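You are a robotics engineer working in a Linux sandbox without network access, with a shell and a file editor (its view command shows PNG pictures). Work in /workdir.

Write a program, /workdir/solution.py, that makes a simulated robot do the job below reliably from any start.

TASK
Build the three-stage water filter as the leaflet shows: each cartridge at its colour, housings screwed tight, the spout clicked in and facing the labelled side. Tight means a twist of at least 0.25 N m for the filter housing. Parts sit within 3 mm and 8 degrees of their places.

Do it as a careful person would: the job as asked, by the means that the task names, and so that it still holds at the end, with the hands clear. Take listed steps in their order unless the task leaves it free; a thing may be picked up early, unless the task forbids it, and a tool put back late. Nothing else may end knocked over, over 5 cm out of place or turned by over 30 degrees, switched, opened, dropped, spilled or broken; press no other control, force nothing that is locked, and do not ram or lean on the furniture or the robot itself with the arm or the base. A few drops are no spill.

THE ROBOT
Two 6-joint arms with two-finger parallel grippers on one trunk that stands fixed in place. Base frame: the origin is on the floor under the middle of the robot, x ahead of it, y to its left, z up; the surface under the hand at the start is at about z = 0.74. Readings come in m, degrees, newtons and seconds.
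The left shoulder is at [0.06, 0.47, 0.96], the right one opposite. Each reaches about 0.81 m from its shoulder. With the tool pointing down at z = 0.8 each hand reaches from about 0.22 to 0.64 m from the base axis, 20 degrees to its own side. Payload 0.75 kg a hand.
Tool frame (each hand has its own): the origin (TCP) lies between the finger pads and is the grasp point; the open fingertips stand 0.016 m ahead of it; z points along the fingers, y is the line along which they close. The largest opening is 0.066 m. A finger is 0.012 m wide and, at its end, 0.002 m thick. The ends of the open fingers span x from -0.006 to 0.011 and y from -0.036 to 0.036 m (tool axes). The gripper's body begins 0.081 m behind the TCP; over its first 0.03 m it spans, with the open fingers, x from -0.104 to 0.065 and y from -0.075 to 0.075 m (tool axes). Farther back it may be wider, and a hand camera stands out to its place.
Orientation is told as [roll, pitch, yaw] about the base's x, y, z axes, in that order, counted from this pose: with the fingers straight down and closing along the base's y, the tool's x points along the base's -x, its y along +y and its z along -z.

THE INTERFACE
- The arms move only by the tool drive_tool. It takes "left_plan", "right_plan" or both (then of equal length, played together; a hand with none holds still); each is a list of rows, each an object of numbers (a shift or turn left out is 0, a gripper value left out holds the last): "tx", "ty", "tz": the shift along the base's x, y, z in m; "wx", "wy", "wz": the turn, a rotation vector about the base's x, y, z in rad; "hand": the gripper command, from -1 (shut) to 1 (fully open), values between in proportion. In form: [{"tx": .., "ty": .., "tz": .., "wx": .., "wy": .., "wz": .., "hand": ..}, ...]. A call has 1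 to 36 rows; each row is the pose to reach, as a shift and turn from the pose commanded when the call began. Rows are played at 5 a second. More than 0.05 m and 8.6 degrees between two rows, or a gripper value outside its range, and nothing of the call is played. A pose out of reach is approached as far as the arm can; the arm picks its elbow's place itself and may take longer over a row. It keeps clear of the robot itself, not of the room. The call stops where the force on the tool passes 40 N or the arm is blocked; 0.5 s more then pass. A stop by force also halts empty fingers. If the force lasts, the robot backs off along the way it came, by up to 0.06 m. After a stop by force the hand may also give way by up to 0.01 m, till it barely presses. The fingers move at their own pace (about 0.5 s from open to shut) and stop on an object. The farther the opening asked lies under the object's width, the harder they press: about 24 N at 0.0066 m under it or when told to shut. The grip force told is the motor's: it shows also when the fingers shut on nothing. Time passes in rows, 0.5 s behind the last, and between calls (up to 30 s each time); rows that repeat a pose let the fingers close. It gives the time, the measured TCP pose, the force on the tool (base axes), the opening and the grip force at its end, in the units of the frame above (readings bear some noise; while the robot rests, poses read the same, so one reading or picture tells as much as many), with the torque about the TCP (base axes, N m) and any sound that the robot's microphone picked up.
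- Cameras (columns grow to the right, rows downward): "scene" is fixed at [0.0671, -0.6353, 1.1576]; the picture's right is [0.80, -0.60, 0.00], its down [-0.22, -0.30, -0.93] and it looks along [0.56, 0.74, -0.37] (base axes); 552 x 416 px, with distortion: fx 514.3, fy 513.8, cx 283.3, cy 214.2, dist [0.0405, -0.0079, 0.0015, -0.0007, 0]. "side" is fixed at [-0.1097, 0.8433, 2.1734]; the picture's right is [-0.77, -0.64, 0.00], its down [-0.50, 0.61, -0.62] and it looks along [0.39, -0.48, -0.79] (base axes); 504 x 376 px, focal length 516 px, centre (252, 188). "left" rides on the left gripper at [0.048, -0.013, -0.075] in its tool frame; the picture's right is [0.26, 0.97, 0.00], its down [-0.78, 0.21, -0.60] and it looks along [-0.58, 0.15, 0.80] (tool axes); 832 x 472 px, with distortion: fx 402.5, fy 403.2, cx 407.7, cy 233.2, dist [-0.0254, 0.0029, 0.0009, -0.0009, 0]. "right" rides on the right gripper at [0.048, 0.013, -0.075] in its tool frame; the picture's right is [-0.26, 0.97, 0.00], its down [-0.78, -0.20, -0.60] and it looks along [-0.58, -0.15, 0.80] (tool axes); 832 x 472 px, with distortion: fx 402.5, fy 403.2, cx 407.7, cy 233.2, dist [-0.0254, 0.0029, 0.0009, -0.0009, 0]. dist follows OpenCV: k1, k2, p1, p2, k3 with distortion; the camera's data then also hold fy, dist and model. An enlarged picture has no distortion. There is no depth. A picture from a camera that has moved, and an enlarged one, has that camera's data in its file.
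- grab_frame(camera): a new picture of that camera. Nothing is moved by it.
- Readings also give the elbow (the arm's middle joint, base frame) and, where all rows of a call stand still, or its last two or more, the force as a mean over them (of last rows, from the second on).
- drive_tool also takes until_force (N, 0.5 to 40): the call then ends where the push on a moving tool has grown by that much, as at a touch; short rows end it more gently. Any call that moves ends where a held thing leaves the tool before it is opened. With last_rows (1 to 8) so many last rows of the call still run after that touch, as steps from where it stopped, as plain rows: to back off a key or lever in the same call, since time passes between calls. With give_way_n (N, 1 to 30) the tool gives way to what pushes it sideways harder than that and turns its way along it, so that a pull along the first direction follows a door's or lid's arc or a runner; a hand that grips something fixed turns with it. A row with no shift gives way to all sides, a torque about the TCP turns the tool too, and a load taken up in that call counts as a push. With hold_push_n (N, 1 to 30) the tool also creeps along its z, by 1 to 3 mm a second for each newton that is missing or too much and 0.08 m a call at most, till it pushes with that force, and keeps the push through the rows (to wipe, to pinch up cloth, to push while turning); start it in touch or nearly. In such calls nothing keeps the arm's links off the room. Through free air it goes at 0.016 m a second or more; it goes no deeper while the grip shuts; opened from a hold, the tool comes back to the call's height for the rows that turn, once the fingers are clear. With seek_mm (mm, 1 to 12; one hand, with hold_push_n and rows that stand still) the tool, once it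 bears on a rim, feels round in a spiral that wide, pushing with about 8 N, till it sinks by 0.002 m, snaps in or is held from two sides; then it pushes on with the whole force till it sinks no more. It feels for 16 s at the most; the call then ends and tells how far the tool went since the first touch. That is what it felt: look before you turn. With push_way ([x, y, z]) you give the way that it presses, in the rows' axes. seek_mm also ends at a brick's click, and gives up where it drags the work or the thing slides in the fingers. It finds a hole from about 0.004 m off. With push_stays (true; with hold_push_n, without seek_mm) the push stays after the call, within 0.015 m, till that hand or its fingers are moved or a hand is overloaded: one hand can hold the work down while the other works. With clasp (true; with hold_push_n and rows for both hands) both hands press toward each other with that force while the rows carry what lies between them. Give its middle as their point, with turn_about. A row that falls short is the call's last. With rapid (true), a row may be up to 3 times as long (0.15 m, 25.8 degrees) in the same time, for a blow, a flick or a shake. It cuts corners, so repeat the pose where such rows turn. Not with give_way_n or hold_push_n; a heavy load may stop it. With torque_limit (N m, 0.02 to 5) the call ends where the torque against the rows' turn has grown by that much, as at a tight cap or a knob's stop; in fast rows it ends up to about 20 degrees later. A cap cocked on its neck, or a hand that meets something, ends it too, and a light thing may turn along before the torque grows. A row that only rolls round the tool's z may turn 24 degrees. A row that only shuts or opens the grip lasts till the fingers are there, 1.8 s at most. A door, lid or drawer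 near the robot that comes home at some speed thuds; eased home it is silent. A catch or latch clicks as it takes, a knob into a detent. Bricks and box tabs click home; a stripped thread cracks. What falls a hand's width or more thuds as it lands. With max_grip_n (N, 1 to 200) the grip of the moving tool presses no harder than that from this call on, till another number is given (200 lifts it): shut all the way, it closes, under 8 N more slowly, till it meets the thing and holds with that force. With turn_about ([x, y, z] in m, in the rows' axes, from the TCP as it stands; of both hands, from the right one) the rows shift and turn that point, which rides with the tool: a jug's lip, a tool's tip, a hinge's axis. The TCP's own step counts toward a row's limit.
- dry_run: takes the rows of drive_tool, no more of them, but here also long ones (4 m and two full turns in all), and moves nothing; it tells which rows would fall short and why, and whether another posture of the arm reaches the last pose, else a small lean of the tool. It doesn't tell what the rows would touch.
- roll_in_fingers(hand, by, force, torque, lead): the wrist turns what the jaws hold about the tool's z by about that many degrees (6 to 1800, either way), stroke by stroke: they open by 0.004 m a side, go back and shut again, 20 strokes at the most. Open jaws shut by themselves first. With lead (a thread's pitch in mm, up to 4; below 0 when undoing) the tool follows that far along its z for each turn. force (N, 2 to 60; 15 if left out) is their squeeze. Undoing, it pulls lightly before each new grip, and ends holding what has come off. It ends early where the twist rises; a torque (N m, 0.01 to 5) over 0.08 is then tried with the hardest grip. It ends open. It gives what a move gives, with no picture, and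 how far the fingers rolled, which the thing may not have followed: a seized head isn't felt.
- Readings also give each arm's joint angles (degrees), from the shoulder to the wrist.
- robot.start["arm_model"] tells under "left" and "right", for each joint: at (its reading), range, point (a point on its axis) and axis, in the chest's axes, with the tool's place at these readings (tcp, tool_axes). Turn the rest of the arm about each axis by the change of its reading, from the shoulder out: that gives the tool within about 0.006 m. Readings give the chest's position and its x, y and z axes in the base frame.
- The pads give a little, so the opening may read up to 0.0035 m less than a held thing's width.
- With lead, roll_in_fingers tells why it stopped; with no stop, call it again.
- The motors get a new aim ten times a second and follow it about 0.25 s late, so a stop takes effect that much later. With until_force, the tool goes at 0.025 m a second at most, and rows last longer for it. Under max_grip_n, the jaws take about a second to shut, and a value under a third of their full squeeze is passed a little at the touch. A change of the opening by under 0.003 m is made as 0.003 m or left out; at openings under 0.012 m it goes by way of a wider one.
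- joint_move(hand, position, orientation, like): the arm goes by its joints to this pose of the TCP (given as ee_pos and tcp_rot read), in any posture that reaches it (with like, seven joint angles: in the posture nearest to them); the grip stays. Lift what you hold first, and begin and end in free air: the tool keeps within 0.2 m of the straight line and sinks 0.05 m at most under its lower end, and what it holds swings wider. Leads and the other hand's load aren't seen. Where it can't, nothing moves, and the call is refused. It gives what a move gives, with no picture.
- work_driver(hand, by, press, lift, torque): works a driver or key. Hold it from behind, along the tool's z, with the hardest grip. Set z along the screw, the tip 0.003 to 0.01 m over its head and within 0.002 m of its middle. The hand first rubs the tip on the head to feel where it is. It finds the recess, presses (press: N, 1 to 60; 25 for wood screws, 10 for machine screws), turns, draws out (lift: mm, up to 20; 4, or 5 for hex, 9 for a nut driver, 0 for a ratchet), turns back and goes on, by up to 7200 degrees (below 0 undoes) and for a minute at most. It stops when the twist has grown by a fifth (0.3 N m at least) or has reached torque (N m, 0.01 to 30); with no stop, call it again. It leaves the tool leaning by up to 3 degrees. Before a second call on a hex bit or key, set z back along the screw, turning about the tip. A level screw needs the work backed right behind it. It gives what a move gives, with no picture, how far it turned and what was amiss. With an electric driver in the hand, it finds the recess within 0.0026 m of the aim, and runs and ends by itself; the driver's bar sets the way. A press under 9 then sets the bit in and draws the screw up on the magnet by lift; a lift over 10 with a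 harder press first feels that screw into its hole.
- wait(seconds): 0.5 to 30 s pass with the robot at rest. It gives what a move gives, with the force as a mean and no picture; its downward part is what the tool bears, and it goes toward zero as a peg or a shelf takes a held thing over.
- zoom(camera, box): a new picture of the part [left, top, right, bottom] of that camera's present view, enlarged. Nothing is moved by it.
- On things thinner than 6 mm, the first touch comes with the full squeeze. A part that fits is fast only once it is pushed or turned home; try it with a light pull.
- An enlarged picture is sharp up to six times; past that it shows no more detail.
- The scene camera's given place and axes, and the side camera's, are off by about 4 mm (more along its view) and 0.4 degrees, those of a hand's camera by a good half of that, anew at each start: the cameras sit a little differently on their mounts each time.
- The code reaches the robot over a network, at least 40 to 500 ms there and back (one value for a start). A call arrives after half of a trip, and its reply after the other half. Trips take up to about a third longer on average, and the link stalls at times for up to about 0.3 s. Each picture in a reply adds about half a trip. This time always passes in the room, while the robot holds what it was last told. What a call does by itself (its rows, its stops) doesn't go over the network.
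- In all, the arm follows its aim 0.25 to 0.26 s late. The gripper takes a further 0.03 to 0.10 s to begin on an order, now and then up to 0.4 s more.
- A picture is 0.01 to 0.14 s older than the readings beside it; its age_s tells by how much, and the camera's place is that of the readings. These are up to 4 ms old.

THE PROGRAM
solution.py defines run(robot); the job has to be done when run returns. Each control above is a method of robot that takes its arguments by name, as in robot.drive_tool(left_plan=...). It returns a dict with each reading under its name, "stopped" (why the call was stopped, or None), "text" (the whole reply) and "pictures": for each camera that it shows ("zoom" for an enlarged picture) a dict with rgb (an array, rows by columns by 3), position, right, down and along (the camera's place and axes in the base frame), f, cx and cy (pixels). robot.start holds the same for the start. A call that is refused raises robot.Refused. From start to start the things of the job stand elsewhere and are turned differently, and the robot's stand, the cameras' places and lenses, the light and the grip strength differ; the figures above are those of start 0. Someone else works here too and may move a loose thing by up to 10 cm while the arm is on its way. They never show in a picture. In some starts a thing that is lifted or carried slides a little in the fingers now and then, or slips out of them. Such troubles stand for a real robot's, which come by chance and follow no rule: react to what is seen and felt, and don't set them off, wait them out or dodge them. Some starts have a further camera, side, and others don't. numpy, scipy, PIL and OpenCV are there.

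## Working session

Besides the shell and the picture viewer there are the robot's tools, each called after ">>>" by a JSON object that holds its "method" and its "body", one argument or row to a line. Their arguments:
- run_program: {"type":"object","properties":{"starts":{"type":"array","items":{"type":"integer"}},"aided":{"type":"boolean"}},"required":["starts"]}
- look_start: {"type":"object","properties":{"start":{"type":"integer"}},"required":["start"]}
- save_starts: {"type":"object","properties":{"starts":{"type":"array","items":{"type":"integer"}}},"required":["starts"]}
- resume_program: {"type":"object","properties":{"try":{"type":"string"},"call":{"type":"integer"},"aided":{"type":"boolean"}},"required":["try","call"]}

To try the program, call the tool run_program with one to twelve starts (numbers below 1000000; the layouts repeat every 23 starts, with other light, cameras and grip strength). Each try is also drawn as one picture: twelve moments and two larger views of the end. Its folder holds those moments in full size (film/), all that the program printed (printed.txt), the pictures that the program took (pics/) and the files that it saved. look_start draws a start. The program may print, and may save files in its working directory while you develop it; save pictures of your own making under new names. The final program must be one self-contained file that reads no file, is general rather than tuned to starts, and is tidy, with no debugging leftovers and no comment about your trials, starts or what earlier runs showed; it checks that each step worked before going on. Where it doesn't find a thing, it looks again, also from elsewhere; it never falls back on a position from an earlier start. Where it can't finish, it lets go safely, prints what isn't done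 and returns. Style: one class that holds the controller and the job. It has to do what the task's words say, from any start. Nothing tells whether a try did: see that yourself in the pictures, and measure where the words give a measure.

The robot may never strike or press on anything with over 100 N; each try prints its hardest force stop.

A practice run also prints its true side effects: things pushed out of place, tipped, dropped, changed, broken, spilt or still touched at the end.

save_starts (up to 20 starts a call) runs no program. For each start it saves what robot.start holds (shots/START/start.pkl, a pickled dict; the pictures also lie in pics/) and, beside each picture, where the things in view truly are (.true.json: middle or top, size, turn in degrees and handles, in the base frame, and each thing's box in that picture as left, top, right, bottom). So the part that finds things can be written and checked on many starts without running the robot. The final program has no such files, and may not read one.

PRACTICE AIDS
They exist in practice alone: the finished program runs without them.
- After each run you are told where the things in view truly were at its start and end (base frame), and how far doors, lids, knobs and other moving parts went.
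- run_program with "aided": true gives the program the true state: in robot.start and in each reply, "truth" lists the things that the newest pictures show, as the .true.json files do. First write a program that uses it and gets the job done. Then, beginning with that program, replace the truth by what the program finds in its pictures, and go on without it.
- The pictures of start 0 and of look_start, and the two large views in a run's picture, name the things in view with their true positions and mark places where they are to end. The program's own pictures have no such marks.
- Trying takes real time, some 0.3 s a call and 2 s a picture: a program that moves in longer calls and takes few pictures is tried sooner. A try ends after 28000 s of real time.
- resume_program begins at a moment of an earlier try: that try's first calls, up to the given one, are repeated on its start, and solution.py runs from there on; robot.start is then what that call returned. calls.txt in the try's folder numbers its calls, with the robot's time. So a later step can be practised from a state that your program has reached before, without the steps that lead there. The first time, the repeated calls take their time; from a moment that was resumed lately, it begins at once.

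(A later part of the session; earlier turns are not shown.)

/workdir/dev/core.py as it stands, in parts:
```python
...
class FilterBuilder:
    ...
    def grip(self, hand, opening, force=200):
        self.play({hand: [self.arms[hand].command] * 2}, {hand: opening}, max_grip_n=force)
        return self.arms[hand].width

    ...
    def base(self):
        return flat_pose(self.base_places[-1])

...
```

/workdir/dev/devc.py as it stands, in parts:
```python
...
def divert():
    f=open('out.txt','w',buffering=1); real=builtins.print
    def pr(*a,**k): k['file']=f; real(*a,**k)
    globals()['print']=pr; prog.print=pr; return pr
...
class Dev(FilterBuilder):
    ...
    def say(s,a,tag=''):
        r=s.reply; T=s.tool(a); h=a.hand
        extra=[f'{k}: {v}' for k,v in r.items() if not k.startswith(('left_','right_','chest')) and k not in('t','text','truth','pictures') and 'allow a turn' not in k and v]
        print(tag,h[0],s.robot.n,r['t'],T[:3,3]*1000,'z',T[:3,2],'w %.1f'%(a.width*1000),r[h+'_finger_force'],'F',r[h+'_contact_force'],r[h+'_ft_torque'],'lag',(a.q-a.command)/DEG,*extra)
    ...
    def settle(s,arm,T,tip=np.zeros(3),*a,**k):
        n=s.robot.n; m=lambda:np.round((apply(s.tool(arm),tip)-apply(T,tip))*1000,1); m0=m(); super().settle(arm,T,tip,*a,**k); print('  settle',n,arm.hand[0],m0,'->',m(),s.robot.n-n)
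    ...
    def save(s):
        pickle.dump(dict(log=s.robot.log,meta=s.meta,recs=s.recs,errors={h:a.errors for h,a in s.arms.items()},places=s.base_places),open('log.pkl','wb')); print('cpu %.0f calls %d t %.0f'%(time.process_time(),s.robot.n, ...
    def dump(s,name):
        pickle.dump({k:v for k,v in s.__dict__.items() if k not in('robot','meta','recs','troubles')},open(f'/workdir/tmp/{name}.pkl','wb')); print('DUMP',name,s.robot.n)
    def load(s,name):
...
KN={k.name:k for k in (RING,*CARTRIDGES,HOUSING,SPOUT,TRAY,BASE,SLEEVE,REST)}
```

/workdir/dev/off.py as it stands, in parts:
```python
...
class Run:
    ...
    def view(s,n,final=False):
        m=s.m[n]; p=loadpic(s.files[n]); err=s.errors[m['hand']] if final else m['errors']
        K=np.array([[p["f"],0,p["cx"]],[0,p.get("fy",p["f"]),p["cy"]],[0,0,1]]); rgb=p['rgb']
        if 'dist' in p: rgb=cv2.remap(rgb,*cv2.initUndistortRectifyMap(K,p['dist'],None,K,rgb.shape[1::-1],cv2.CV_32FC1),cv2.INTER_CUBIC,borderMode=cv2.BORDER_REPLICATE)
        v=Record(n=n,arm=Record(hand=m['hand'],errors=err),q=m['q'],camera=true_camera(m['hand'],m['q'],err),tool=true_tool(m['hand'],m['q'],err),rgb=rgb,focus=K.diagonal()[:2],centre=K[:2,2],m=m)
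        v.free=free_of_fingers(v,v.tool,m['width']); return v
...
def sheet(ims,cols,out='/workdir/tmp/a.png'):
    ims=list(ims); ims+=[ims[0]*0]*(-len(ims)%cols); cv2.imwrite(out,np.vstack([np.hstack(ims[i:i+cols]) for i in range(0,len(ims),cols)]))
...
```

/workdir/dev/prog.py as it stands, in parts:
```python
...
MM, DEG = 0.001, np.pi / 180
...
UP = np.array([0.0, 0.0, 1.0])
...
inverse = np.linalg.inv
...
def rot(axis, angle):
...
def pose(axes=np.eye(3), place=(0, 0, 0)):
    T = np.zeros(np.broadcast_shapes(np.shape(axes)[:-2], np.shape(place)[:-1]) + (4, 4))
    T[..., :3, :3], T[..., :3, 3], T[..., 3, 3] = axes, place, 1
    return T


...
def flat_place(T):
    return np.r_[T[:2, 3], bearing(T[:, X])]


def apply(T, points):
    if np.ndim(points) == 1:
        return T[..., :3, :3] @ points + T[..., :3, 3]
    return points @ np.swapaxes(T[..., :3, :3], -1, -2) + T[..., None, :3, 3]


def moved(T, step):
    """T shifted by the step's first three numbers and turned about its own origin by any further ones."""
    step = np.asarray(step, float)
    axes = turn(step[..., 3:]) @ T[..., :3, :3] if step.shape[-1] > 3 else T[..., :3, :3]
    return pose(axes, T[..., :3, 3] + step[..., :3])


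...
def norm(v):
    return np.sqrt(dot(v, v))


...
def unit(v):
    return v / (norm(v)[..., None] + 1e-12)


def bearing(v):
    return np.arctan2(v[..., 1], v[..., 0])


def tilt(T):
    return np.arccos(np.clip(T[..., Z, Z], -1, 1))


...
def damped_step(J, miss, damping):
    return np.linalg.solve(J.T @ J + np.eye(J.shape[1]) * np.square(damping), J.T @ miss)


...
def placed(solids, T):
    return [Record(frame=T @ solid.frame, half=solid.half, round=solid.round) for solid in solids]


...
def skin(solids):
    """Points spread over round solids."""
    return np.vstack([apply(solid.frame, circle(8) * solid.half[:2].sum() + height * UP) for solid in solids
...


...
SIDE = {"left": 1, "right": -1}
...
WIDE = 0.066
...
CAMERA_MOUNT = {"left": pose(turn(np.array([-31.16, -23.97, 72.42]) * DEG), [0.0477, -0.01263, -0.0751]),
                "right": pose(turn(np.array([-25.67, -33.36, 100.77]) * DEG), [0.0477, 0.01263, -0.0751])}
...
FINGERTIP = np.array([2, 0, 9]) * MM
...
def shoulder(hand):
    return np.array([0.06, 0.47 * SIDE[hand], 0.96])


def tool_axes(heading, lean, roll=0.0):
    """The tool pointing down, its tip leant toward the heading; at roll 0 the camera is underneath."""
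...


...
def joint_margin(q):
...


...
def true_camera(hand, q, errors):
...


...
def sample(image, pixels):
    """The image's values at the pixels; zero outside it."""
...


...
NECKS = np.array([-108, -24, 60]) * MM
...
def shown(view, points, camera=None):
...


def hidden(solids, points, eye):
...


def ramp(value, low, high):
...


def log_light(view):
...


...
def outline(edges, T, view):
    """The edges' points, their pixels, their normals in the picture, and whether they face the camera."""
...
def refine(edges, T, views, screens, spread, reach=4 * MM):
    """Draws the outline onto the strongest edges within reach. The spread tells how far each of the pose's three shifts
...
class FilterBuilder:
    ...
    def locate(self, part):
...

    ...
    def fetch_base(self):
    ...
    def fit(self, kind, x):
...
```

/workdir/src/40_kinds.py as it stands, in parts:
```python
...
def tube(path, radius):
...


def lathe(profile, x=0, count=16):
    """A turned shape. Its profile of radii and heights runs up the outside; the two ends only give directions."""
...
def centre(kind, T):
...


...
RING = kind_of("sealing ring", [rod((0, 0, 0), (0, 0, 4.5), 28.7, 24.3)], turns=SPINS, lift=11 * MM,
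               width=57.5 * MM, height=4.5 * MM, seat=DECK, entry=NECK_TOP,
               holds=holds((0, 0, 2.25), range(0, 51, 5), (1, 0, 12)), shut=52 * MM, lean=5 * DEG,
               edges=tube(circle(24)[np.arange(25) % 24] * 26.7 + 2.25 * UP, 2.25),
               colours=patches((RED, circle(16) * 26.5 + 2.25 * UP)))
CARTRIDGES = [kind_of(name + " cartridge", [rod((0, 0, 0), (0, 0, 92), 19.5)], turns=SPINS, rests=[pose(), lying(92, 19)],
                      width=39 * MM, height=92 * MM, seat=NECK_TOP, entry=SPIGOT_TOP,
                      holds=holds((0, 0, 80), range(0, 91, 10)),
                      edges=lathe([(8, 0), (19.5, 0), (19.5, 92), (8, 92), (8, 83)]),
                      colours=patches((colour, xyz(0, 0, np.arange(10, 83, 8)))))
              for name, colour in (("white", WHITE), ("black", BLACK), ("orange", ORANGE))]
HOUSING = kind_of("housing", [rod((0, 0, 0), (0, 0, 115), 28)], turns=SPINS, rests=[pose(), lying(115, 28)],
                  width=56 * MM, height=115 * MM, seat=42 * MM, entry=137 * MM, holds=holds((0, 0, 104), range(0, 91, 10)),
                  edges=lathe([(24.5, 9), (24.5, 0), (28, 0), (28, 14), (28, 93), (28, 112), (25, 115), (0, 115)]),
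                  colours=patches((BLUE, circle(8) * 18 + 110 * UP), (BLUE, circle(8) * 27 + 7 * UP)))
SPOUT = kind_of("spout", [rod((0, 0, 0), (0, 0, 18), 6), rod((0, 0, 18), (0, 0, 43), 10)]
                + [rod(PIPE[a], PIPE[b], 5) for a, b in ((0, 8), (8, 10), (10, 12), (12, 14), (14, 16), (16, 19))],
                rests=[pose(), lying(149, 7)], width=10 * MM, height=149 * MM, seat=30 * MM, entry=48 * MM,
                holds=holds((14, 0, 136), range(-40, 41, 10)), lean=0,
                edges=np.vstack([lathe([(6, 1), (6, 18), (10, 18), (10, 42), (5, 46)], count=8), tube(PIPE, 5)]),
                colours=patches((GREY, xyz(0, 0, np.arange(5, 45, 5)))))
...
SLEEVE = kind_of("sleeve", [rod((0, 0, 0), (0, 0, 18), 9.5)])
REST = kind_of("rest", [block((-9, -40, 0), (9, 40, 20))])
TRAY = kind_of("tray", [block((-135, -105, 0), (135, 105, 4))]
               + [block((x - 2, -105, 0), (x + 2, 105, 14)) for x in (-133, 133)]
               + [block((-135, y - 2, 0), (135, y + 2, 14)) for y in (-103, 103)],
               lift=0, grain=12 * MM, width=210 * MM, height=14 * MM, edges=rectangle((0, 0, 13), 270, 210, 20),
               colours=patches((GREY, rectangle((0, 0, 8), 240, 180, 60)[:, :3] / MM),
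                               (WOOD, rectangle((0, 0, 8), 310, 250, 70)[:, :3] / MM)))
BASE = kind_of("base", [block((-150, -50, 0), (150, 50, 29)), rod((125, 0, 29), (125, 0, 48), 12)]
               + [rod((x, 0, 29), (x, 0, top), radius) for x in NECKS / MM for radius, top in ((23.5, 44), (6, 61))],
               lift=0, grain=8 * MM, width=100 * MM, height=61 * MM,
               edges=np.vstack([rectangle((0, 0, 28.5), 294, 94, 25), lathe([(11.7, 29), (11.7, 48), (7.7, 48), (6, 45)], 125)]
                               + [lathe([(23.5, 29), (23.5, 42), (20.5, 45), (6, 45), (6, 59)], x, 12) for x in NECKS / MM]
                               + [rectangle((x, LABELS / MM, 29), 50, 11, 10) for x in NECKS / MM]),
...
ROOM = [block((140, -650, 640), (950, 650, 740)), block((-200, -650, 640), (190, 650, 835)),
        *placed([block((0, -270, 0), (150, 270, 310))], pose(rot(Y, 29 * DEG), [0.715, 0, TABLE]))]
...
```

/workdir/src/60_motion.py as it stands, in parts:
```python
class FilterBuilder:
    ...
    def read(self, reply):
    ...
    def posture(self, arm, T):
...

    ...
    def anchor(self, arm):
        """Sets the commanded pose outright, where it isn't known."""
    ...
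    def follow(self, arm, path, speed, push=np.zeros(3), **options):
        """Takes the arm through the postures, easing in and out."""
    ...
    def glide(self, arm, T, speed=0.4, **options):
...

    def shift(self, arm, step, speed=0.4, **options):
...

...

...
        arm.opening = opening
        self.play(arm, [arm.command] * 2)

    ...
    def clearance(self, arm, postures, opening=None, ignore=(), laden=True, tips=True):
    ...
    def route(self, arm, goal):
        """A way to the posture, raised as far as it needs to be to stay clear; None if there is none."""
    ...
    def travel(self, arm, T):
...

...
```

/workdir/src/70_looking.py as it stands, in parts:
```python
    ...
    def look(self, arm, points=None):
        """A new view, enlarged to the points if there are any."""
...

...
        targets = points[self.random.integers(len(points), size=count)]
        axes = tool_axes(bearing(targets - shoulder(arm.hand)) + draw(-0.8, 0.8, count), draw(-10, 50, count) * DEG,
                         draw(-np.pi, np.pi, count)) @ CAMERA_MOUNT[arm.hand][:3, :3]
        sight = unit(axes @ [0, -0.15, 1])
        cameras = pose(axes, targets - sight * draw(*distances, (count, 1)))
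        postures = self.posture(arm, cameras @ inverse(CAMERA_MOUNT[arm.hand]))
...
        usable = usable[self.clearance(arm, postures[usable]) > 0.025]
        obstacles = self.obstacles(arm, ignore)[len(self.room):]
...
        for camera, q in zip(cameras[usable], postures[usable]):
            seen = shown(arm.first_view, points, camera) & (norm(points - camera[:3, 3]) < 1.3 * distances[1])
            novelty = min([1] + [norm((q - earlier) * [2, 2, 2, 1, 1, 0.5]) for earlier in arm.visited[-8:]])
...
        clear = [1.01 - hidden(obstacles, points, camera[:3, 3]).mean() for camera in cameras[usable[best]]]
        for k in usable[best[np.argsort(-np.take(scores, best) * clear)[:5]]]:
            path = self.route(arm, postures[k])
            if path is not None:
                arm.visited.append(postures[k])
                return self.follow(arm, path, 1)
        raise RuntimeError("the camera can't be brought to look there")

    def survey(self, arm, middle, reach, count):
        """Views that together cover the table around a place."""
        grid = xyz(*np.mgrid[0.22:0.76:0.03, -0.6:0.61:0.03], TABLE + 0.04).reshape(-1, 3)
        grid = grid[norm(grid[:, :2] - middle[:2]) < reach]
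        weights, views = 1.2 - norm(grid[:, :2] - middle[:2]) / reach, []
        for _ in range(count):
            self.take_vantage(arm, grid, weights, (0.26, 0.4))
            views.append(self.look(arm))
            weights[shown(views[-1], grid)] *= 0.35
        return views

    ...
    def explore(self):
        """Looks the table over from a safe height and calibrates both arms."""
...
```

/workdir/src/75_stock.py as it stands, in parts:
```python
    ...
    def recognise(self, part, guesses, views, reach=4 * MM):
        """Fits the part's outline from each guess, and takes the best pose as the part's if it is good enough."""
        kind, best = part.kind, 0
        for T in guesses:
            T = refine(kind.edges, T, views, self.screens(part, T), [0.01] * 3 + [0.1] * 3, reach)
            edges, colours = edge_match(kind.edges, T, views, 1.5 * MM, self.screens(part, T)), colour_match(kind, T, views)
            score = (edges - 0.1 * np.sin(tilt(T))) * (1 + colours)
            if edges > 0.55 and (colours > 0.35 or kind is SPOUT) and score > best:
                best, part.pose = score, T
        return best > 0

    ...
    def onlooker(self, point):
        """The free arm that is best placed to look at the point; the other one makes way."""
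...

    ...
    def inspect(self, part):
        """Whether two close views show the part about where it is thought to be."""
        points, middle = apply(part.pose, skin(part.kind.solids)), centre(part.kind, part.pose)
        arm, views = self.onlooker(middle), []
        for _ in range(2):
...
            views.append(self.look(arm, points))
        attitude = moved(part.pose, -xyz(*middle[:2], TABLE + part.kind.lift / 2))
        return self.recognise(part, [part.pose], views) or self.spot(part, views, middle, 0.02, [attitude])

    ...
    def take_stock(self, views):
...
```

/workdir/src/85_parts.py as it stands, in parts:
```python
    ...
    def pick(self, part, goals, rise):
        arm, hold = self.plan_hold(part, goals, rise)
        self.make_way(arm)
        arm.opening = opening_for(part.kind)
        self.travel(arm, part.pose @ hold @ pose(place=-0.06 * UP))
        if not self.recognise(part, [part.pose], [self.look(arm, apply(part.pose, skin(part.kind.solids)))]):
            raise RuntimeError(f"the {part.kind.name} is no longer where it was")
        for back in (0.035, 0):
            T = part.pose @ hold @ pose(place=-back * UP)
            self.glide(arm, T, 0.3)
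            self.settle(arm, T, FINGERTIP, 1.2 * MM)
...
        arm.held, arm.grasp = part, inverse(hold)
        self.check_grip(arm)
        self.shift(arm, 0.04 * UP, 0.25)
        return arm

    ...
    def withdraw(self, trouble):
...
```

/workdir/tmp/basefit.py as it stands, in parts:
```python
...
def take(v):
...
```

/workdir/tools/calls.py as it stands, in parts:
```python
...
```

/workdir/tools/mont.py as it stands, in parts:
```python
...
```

View /workdir/tmp/a.png

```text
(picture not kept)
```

```bash
cd /workdir && python3 - <<'E'
p='src/70_looking.py'; s=open(p).read()
a=s.index('    def take_vantage'); b=s.index('    def survey')
s=s[:a]+'''    def take_vantage(self, arm, points, weights=1, distances=(0.16, 0.3), steepest=1, ignore=()):
        """Moves the camera to where it sees most of the points, from a new side and in a new posture."""
        count, draw = 3000, self.random.uniform
        targets = points[self.random.integers(len(points), size=count)]
        axes = tool_axes(bearing(targets - shoulder(arm.hand)) + draw(-0.8, 0.8, count), draw(-10, 50, count) * DEG,
                         draw(-np.pi, np.pi, count)) @ CAMERA_MOUNT[arm.hand][:3, :3]
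        sight = unit(axes @ [0, -0.15, 1])
        cameras = pose(axes, targets - sight * draw(*distances, (count, 1)))
        postures = self.posture(arm, cameras @ inverse(CAMERA_MOUNT[arm.hand]))
        usable = np.nonzero((joint_margin(postures) > 4 * DEG) & (sight[:, Z] < -0.55) & (sight[:, Z] > -steepest))[0][:200]
        usable = usable[self.clearance(arm, postures[usable]) > 0.025]
        obstacles = self.obstacles(arm, ignore)[len(self.room):]
        middle, scores = points.mean(0), []
        last_side = unit(true_camera(arm.hand, arm.q, arm.errors)[:3, 3] - middle)
        for camera, q in zip(cameras[usable], postures[usable]):
            seen = shown(arm.first_view, points, camera) & (norm(points - camera[:3, 3]) < 1.3 * distances[1])
            novelty = min([1] + [norm((q - earlier) * [2, 2, 2, 1, 1, 0.5]) for earlier in arm.visited[-8:]])
            scores.append(np.mean(seen * weights) * (1 + novelty + min(0.7, norm(unit(camera[:3, 3] - middle) - last_side))))
        best = np.argsort(scores)[:-40:-1]
        clear = [1.01 - hidden(obstacles, points, camera[:3, 3]).mean() for camera in cameras[usable[best]]]
        for k in usable[best[np.argsort(-np.take(scores, best) * clear)[:5]]]:
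            path = self.route(arm, postures[k])
            if path is not None:
                arm.visited.append(postures[k])
                return self.follow(arm, path, 1)
        raise RuntimeError("the camera can't be brought to look there")

'''+s[b:]
open(p,'w').write(s)
p='src/75_stock.py'; s=open(p).read()
s=s.replace("self.take_vantage(arm, points, ignore=[part])","self.take_vantage(arm, points, steepest=0.88, ignore=[part])")
s=s.replace("colours > 0.35 and","(colours > 0.35 or kind is SPOUT) and")
open(p,'w').write(s)
p='src/40_kinds.py'; s=open(p).read()
s=s.replace("squeeze=200,","shut=0,").replace("squeeze=3,","shut=52 * MM,")
open(p,'w').write(s)
p='src/85_parts.py'; s=open(p).read()
s=s.replace("self.grip(arm, 0, part.kind.squeeze)","self.grip(arm, part.kind.shut)")
open(p,'w').write(s)
p='src/60_motion.py'; s=open(p).read()
s=s.replace("def grip(self, arm, opening, force=200):","def grip(self, arm, opening):").replace(", max_grip_n=force)",")")
open(p,'w').write(s)
p='dev/devc.py'; s=open(p).read()
s+='''    def load(s,name):
        d=pickle.load(open(f'/workdir/tmp/{name}.pkl','rb')); s.__dict__.update(d); s.room=ROOM
        for t in s.things: t.kind=KN[t.kind.name]
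        s.read(s.robot.wait(seconds=.5))
        for a in s.arms.values(): s.anchor(a)
KN={k.name:k for k in (RING,*CARTRIDGES,HOUSING,SPOUT,TRAY,BASE,SLEEVE,REST)}
'''
open(p,'w').write(s)
E
cat > solution.py <<'E'
import sys; sys.path.insert(0,'/workdir/dev')
from devc import *
def run(robot):
    c=Dev(robot); print=divert()
    try:
        c.tag='explore'; views=c.explore(); c.tag='stock'; c.take_stock(views); c.tag='drag'; c.fetch_base(); c.tag='job'
        print('base',flat_place(c.base.pose)*[1000,1000,1/DEG])
        for kind,n in ((SPOUT,10),(HOUSING,6),(CARTRIDGES[0],4),(CARTRIDGES[1],6),(CARTRIDGES[2],4)):
            part=min((t for t in c.things if t.kind is kind),key=lambda t:t.pose[0,3]); P=apply(part.pose,skin(kind.solids)); arm=c.onlooker(P[0]); c.tag='model '+kind.name
            for _ in range(n): c.take_vantage(arm,P,steepest=.75,ignore=[part]); c.look(arm,P)
        c.tag='job'
        for kind,x in [(RING,x) for x in NECKS]:
            try: c.fit(kind,x)
            except c.troubles as e: c.withdraw(e)
        c.dump('s4')
    except Exception: print(traceback.format_exc())
    finally: c.save()
E
tools/build.sh
```

```text
(no output)
```

>>> {"method": "run_program", "body": {
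  "starts": [4],
  "aided": true
}}

```text
start 4: the program ran to its end; ended at 493 s after 183 calls; force stops 0; side effects: none; picture: runs/022_start4/film.png
truly, at the start (base frame, m): filter base middle [0.482, -0.003, 0.77], turned -146.0 degrees; sealing ring middle [0.489, 0.333, 0.753], turned -88.0 degrees; white filter cartridge middle [0.661, 0.434, 0.79], turned -88.0 degrees; sealing ring middle [0.576, 0.336, 0.753], turned -88.0 degrees; black filter cartridge middle [0.485, 0.428, 0.79], turned -88.0 degrees; sealing ring middle [0.664, 0.339, 0.753], turned -88.0 degrees; orange filter cartridge middle [0.573, 0.431, 0.79], turned -88.0 degrees; filter housing middle [0.467, -0.213, 0.801], turned -87.0 degrees; filter housing middle [0.555, -0.209, 0.801], turned -87.0 degrees; filter housing middle [0.643, -0.204, 0.801], turned -87.0 degrees; filter spout middle [0.559, -0.309, 0.818], turned -87.0 degrees
truly, at the end (base frame, m): filter base middle [0.349, 0.015, 0.77], turned -116.0 degrees; sealing ring middle [0.488, 0.336, 0.753], turned -94.0 degrees; white filter cartridge middle [0.661, 0.434, 0.79], turned -88.0 degrees; sealing ring middle [0.576, 0.336, 0.753], turned -88.0 degrees; black filter cartridge middle [0.485, 0.428, 0.79], turned -88.0 degrees; sealing ring middle [0.664, 0.339, 0.753], turned -88.0 degrees; orange filter cartridge middle [0.573, 0.431, 0.79], turned -88.0 degrees; filter housing middle [0.467, -0.213, 0.801], turned -87.0 degrees; filter housing middle [0.555, -0.209, 0.801], turned -87.0 degrees; filter housing middle [0.643, -0.204, 0.801], turned -87.0 degrees; filter spout middle [0.559, -0.309, 0.818], turned -87.0 degrees; cartridge tray middle [0.575, 0.381, 0.747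], turned -88.0 degrees; housing tray middle [0.557, -0.254, 0.751], turned -87.0 degrees
```

```bash
cd /workdir && ls runs | tail -1; tail -n +15 runs/$(ls runs | tail -1)/out.txt | cut -c1-170
```

```text
022_start4
base [ 349.27   12.8  -116.25]
 rec 168 inspect sealing ring OK e0.92 c0.87 est [-347.5  -14.1   13.8] t0.8 true-est [ 0.3  0.5 -0.8] t0.0
HOLD 168 sealing ring left lean 5 camz 0.09 q [-19.  38.  93.   4.  52.  72.]
 rec 170 pick sealing ring OK e0.86 c0.77 est [-347.6  -14.    14.8] t0.4 true-est [ 0.4  0.4 -1.8] t0.0
  settle 171 l [ 0.1  0.3 -0.1] -> [ 0.1  0.3 -0.1] 0
  settle 172 l [ 0.4 -0.2  0.1] -> [ 0.4 -0.2  0.1] 0
 rec 176 measure_held sealing ring FAIL e0.00 c0.00 est [-347.6  -14.    14.8] t0.4 true-est [-1.9 -1.8 -1.8] t0.0
Starting afresh: the sealing ring isn't seen in the fingers
Starting afresh: the camera can't be brought to look there
Starting afresh: the camera can't be brought to look there
DUMP s4 183
cpu 31 calls 183 t 493
```

```bash
cd /workdir && python3 tools/calls.py 022_start4 171 176 | cut -c1-170; python3 tools/recs.py 022_start4 420 170 176
```

```text
171 drive l 6 [ -2.5   2.2 -34.9] {} 472.8 [488.2 330.  801.4] w 66.0 0.1 F [1.9, 0.1, 3.7] [-0.05, 0.13, -0.1] [ 20.   33.7  92.2  -5.1  56.7 -71.2] 
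172 drive l 6 [  1.6   6.7 -35. ] {} 474.6 [488.8 333.  766.7] w 66.0 0.1 F [0.9, -0.2, 2.8] [0.04, 0.17, -0.03] [ 19.7  37.7  93.   -5.8  51.8 -70.6] 
173 drive l 2 [0. 0. 0.] {} 476.1 [488.6 333.1 766.2] w 52.2 1.6 F [1.1, -0.4, 3.2] [0.01, 0.13, -0.01] [ 19.7  37.7  93.   -5.8  51.8 -70.6] 
174 drive l 9 [ 6.4 -3.6 54.5] {} 478.5 [488.4 333.  806.2] w 52.0 0.1 F [0.6, -0.5, -4.7] [0.03, -0.12, 0.07] [ 19.7  33.2  92.1  -5.3  57.5 -71. ] 
175 drive l 13 [ -99.  -224.7   -1.6] {} 481.8 [395.8 112.6 814.2] w 52.0 0.0 F [-5.7, 7.6, 2.0] [0.07, 0.09, 0.06] [ 48.4  38.7  79.9  -4.4  63.5 -74.5] 
176 zoom {'camera': 'left', 'box': [165, 11, 661, 292]}
```

View /workdir/tmp/a.png

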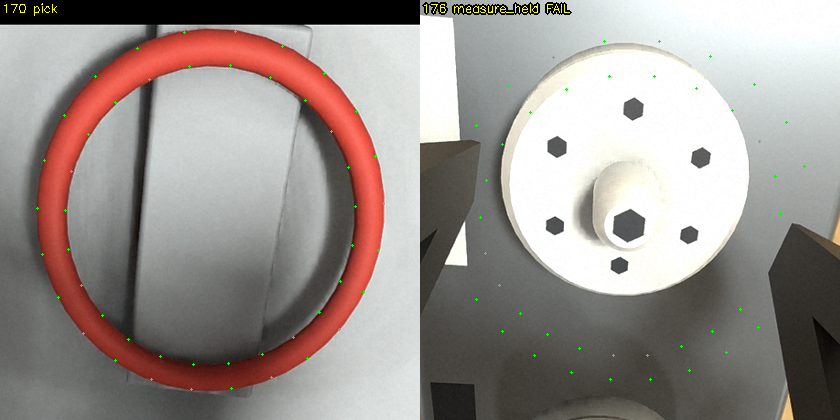

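```bash
cd /workdir && cat > solution.py <<'E'
import sys; sys.path.insert(0,'/workdir/dev')
from devc import *
def run(robot):
    robot.start.setdefault('pictures',{})
    for h in SIDE: robot.start['pictures'][h]=robot.grab_frame(camera=h)['pictures'][h]
    c=Dev(robot); print=divert()
    try:
        c.load('s4'); arm=c.arms['left']; arm.held=None; c.grip(arm,WIDE); c.shift(arm,.05*UP)
        part=min((t for t in c.things if t.kind is RING),key=lambda t:t.pose[0,3])
        for shut,depth,wall in ((52,9,0),(49,9,0),(46,9,0),(49,12,0),(0,12.5,1)):
            c.locate(part)
            axes=tool_axes(bearing(part.stand.pose[:3,1]),0)
            if abs(c.posture(arm,pose(axes,part.pose[:3,3]))[5])>2.5: axes=axes@rot(Z,np.pi)
            T=pose(axes,centre(RING,part.pose))@pose(place=-np.array([2,26.5*wall,depth])*MM)
            arm.opening=.02 if wall else WIDE; c.travel(arm,moved(T,.05*UP)); c.glide(arm,T,.2); c.settle(arm,T,FINGERTIP,1.2*MM)
            c.grip(arm,shut*MM); c.say(arm,'grip %s %s'%(shut,depth)); c.read(c.robot.wait(seconds=2)); c.say(arm,'wait')
            try: c.shift(arm,.03*UP,.15)
            except RuntimeError as e: print(e)
            c.say(arm,'up'); v=c.look(arm); cv2.imwrite(f'ring_{shut}_{depth}.png',v.rgb[...,::-1]); print([(t['centre'],t['tilt']) for t in c.robot.last['truth'] if 'ring' in t['name']])
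            c.glide(arm,T,.15); c.grip(arm,.02 if wall else WIDE); c.shift(arm,.04*UP)
    except Exception: print(traceback.format_exc())
    finally: c.save()
E
```

```text
(no output)
```

>>> {"method": "resume_program", "body": {
  "try": "022_start4",
  "call": 183,
  "aided": true
}}

```text
start 4: the program ran to its end; ended at 670 s after 74 calls; force stops 0; side effects: none; picture: runs/023_start4/film.png
truly, at the start (base frame, m): filter base middle [0.482, -0.003, 0.77], turned -146.0 degrees; sealing ring middle [0.489, 0.333, 0.753], turned -88.0 degrees; white filter cartridge middle [0.661, 0.434, 0.79], turned -88.0 degrees; sealing ring middle [0.576, 0.336, 0.753], turned -88.0 degrees; black filter cartridge middle [0.485, 0.428, 0.79], turned -88.0 degrees; sealing ring middle [0.664, 0.339, 0.753], turned -88.0 degrees; orange filter cartridge middle [0.573, 0.431, 0.79], turned -88.0 degrees; filter housing middle [0.467, -0.213, 0.801], turned -87.0 degrees; filter housing middle [0.555, -0.209, 0.801], turned -87.0 degrees; filter housing middle [0.643, -0.204, 0.801], turned -87.0 degrees; filter spout middle [0.559, -0.309, 0.818], turned -87.0 degrees
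truly, at the end (base frame, m): filter base middle [0.349, 0.015, 0.77], turned -116.0 degrees; sealing ring middle [0.472, 0.335, 0.753], turned -88.0 degrees; white filter cartridge middle [0.66, 0.434, 0.79], turned -88.0 degrees; sealing ring middle [0.576, 0.336, 0.753], turned -88.0 degrees; black filter cartridge middle [0.484, 0.428, 0.79], turned -88.0 degrees; sealing ring middle [0.664, 0.339, 0.753], turned -88.0 degrees; orange filter cartridge middle [0.572, 0.431, 0.79], turned -88.0 degrees; filter housing middle [0.467, -0.213, 0.801], turned -87.0 degrees; filter housing middle [0.555, -0.209, 0.801], turned -87.0 degrees; filter housing middle [0.643, -0.204, 0.801], turned -87.0 degrees; filter spout middle [0.559, -0.309, 0.818], turned -87.0 degrees; cartridge tray middle [0.574, 0.381, 0.747], turned -88.0 degrees; housing tray middle [0.557, -0.254, 0.751], turned -87.0 degrees
```

```bash
cd /workdir && R=runs/$(ls runs | tail -1); echo $R; grep -v "settle\| rec " $R/out.txt | cut -c1-120; python3 tools/mont.py tmp/a.png 3 420 $R/ring_*.png
```

```text
runs/023_start4
grip 52 9 l 14 534.8 [488.95 331.25 762.56] z [-0.  0. -1.] w 52.2 0.6 F [-2.2, 1.4, 3.7] [-0.03, -0.1, 0.16] lag [ 0.15
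wait l 15 537.4 [488.82 331.29 762.33] z [-0.  0. -1.] w 52.2 1.0 F [-2.5, 1.2, 2.9] [-0.1, -0.04, 0.12] lag [ 0.15  0.5
up l 16 540.1 [489.53 331.14 792.05] z [-0.    0.01 -1.  ] w 52.0 0.0 F [0.5, -0.2, -4.5] [-0.1, -0.08, 0.1] lag [ 0.12 
[([0.487, 0.335, 0.753], 0), ([0.576, 0.336, 0.753], 0), ([0.664, 0.339, 0.753], 0)]
grip 49 9 l 27 566.7 [487.2  329.57 761.56] z [-0.  0. -1.] w 49.0 0.0 F [-2.4, 0.9, 1.7] [-0.09, -0.08, -0.02] lag [0.0
wait l 28 569.3 [486.86 329.67 761.44] z [-0.  0. -1.] w 49.0 0.0 F [-4.1, 1.5, 1.1] [-0.1, -0.04, -0.03] lag [0.07 0.57
up l 29 572.0 [488.54 329.4  792.12] z [-0.    0.01 -1.  ] w 49.0 0.0 F [0.4, -0.3, -5.1] [-0.11, -0.08, -0.02] lag [0.0
[([0.486, 0.334, 0.753], 0), ([0.577, 0.336, 0.753], 0), ([0.664, 0.339, 0.753], 0)]
grip 46 9 l 40 600.2 [487.53 329.34 761.69] z [ 0.  0. -1.] w 46.5 1.6 F [1.7, -0.5, 3.4] [-0.02, 0.15, 0.18] lag [ 0.11
wait l 41 602.8 [487.46 329.35 761.38] z [ 0.  0. -1.] w 46.7 1.9 F [1.4, 0.3, 3.5] [-0.02, 0.11, 0.18] lag [ 0.09  0.48
up l 42 605.5 [488.29 329.11 792.36] z [ 0.  0. -1.] w 46.0 0.1 F [0.3, 0.0, -5.2] [-0.1, -0.08, -0.07] lag [ 0.1   1.86
[([0.483, 0.334, 0.753], 0), ([0.577, 0.336, 0.753], 0), ([0.665, 0.339, 0.753], 0)]
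grip 49 12 l 53 633.2 [478.07 330.54 768.18] z [ 0.    0.01 -1.  ] w 49.0 0.2 F [0.2, 0.0, 2.2] [-0.02, 0.08, 0.09] lag 
wait l 54 635.9 [478.02 330.62 767.82] z [ 0.    0.01 -1.  ] w 49.0 0.1 F [1.0, 0.4, 1.8] [0.01, 0.02, 0.02] lag [ 0.13 
up l 55 638.5 [477.84 330.05 798.57] z [-0.    0.01 -1.  ] w 49.0 0.1 F [0.6, -0.2, -5.6] [-0.08, -0.09, 0.07] lag [ 0.1
[([0.472, 0.335, 0.753], 13), ([0.576, 0.336, 0.753], 0), ([0.664, 0.339, 0.753], 0)]
grip 0 12.5 l 66 658.3 [450.7  329.39 769.8 ] z [ 0.  0. -1.] w 0.0 22.0 F [2.1, 1.4, 2.5] [0.01, 0.07, -0.07] lag [ 0.1
wait l 67 660.9 [450.2  329.39 769.35] z [ 0.  0. -1.] w 0.0 21.6 F [0.6, -0.4, 2.7] [0.03, 0.05, -0.09] lag [0.08 0.49 
up l 68 663.6 [450.91 328.78 800.24] z [-0.01  0.   -1.  ] w 0.0 21.7 F [1.4, -1.2, -3.9] [0.05, 0.03, 0.02] lag [0.09 1
[([0.472, 0.335, 0.753], 13), ([0.576, 0.336, 0.753], 0), ([0.664, 0.339, 0.753], 0)]
cpu 3 calls 72 t 670
```

View /workdir/tmp/a.png

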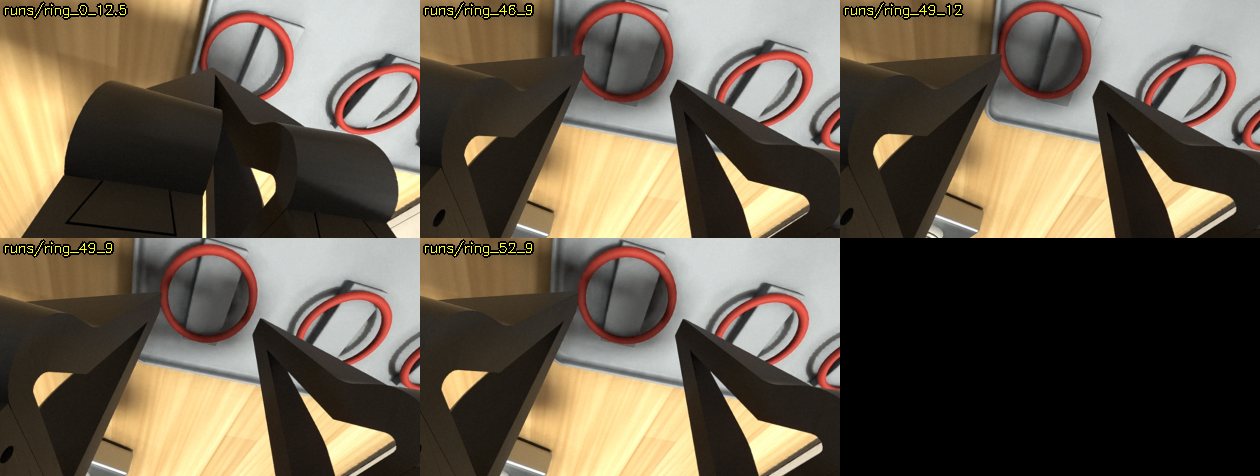

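```bash
cd /workdir
cat > tmp/m1.py <<'E'
import sys; sys.path[:0]=['/workdir/dev','/workdir/tools']
from recs import *
R=Run('022_start4'); ims=[]
for name,sel in (('spout',(0,1,2,3,4,5)),('housing',(0,1,2)),('black cartridge',(0,1)),('orange cartridge',(0,))):
    V=[R.view(n) for n,m in R.m.items() if m['tag']=='model '+name]; K=KN[name]
    T=min((T for k,T in V[0].m['things'] if k==name),key=lambda T:T[0,3]); T=refine(K.edges,T,V,placed(K.solids,T),[.01]*3+[.1]*3)
    ims+=[draw(V[i],K,T,400,str(V[i].n)) for i in sel]
sheet(ims,4)
E
python3 tmp/m1.py
```

```text
(no output)
```

View /workdir/tmp/a.png

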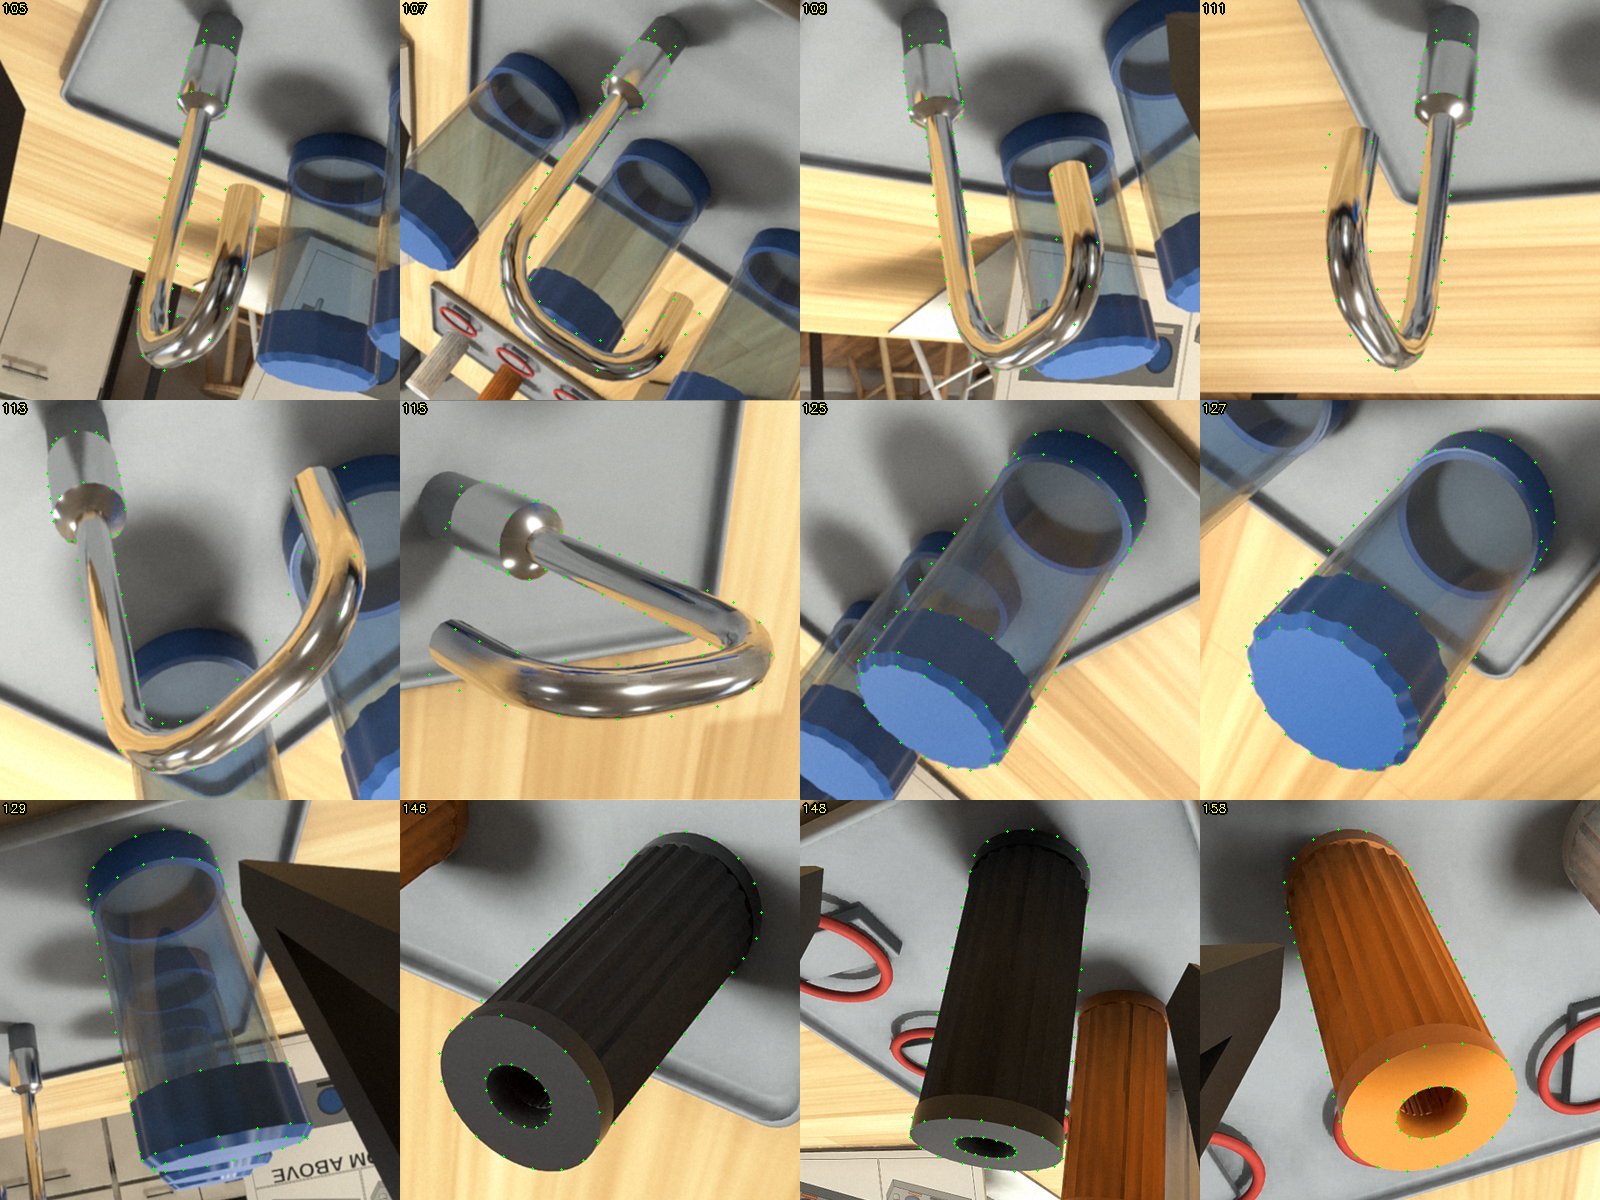

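```bash
cd /workdir && cat > tmp/m2.py <<'E'
import sys; sys.path[:0]=['/workdir/dev','/workdir/tools']
from recs import *
from scipy.interpolate import splprep, splev
np.set_printoptions(precision=1)
R=Run('022_start4'); ims=[]
def cart(p): r,rb,h,a,hole=p; return lathe([(hole,0),(r,0),(r,a),(rb,a+.01),(rb,h-a),(r,h-a+.01),(r,h),(hole,h),(hole,h-9)])
def hous(p): r,rb,rc,a,b,c,rt,h=p; return lathe([(24.5,0),(r,0),(r,a),(rb,a+.01),(rb,b),(rc,b+.01),(rc,c),(rt,h),(0,h)],count=40)
A=np.arange(1,9)*20*DEG
def pipe(p):
    rad=p[5:13]; return np.vstack([xyz(0,0,np.linspace(50,110,9)),xyz(32-rad*np.cos(A),0,112+rad*np.sin(A)),[p[13],0,112],[p[14],0,104]])
def spout(p): rt,rc,a,b,c=p[:5]; return np.vstack([lathe([(6,a-.01),(rc,a),(rc,b),(rt,c)],count=16),tube(pipe(p),rt)])
for name,f,p in (('spout',spout,[4.6,9.5,18,42,46]+[33]*8+[64,64]),('housing',hous,[28,27,27.5,14,93,112,25,115]),('black cartridge',cart,[19,18.5,92,6,7.5]),('orange cartridge',cart,[19,18.5,92,6,7.5]),('white cartridge',cart,[19,18.5,92,6,7.5])):
    V=[R.view(n) for n,m in R.m.items() if m['tag']=='model '+name]; K=KN[name]; p=np.array(p,float); p0=p.copy()
    T=min((T for k,T in V[0].m['things'] if k==name),key=lambda T:T[0,3]); T=refine(f(p),T,V,placed(K.solids,T),[.01]*3+[.1]*3)
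    L=[log_light(v) for v in V]; ruler=np.linspace(-1,1,49); off=np.zeros((len(V),2))
    for window in [2.5,2,2,1.5,1.5,1,1,.7,.7,.5,.5]:
        Js,ms=[],[]; E=f(p)
        for i,(v,light) in enumerate(zip(V,L)):
            pts,px,nr,ok=outline(E,T,v); ok&=shown(v,pts)&~hidden([Record(frame=s.frame,round=True,half=s.half-[.0015,0,.001]) for s in placed(K.solids,T)],pts,v.camera[:3,3])
            sc=v.focus[0]/norm(pts-v.camera[:3,3]); span=2+window*MM*sc
            prof=sample(light,(px+off[i])[:,None]+np.outer(span,ruler)[...,None]*nr[:,None]); st=ndimage.gaussian_filter1d(norm(np.gradient(prof,ruler,axis=1)),1.2)/span[:,None]
            pk=st*(st==ndimage.maximum_filter1d(st,5))*(1-ruler**2); m=ruler[pk.argmax(1)]*span; w=ok*np.sqrt(ramp(pk.max(1),.005,.03))/(.25*MM*sc)/np.hypot(1,m/sc/MM/(.4*window))
            cols=[dot(outline(E,moved(T,e*1e-5),v)[1]-px,nr)/1e-5 for e in np.eye(6)]+[dot(outline(f(p+e*1e-4),T,v)[1]-px,nr)/1e-4 if len(f(p+e*1e-4))==len(E) else 0*m for e in np.eye(len(p))]
            O=np.zeros((len(m),2*len(V))); O[:,2*i:2*i+2]=nr
            Js.append(np.c_[np.transpose(cols),O]*w[:,None]); ms.append(m*w)
        J,m=np.vstack(Js),np.concatenate(ms); damp=np.r_[[100]*3,[10]*3,[.5]*len(p),[1.5]*off.size]; x0=np.r_[np.zeros(6+len(p)),off.ravel()]
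        d=damped_step(J,m+J@x0,damp); T=moved(T,d[:6]); p=p+d[6:6+len(p)]; off=d[6+len(p):].reshape(-1,2)
    print(name,p,'foot',T[:3,3]*1000,'tilt %.1f'%(tilt(T)/DEG),'rms %.2f'%np.sqrt((m**2).sum()/(m!=0).sum()),'off %.1f'%off.std())
    if name=='spout':
        print(pipe(p)[8:,::2].tolist().__repr__()[:0],np.round(pipe(p)[8:,::2],1).tolist()); K.edges=f(p); K.solids=[]; ims+=[draw(v,K,T,500,str(v.n)) for v in V[4:]]
sheet(ims,3)
E
python3 tmp/m2.py
```

```text
spout [ 4.6  9.8 18.4 42.8 46.  33.1 33.2 33.5 32.8 32.2 36.6 36.7 32.9 61.3 62.6] foot [ 589.  -309.9  743.5] tilt 2.0 rms 0.51 off 0.8
 [[0.0, 110.0], [0.9, 123.3], [6.6, 133.3], [15.3, 141.0], [26.3, 144.3], [37.6, 143.7], [50.3, 143.7], [60.1, 135.6], [62.9, 123.3], [61.3, 112.0], [62.6, 104.0]]
housing [ 27.8  27.3  27.6  13.4  93.  111.8  24.7 114.8] foot [ 466.3 -215.3  743.5] tilt 0.1 rms 0.56 off 0.4
black cartridge [19.4 18.9 92.1  6.3  7.8] foot [487.3 425.5 744. ] tilt 0.0 rms 0.46 off 0.5
orange cartridge [19.4 18.9 92.   6.3  7.8] foot [575.2 428.3 744.2] tilt 0.0 rms 0.47 off 0.4
white cartridge [19.5 19.  91.9  6.5  7.8] foot [663.2 430.9 744.2] tilt 0.0 rms 0.45 off 0.5
```

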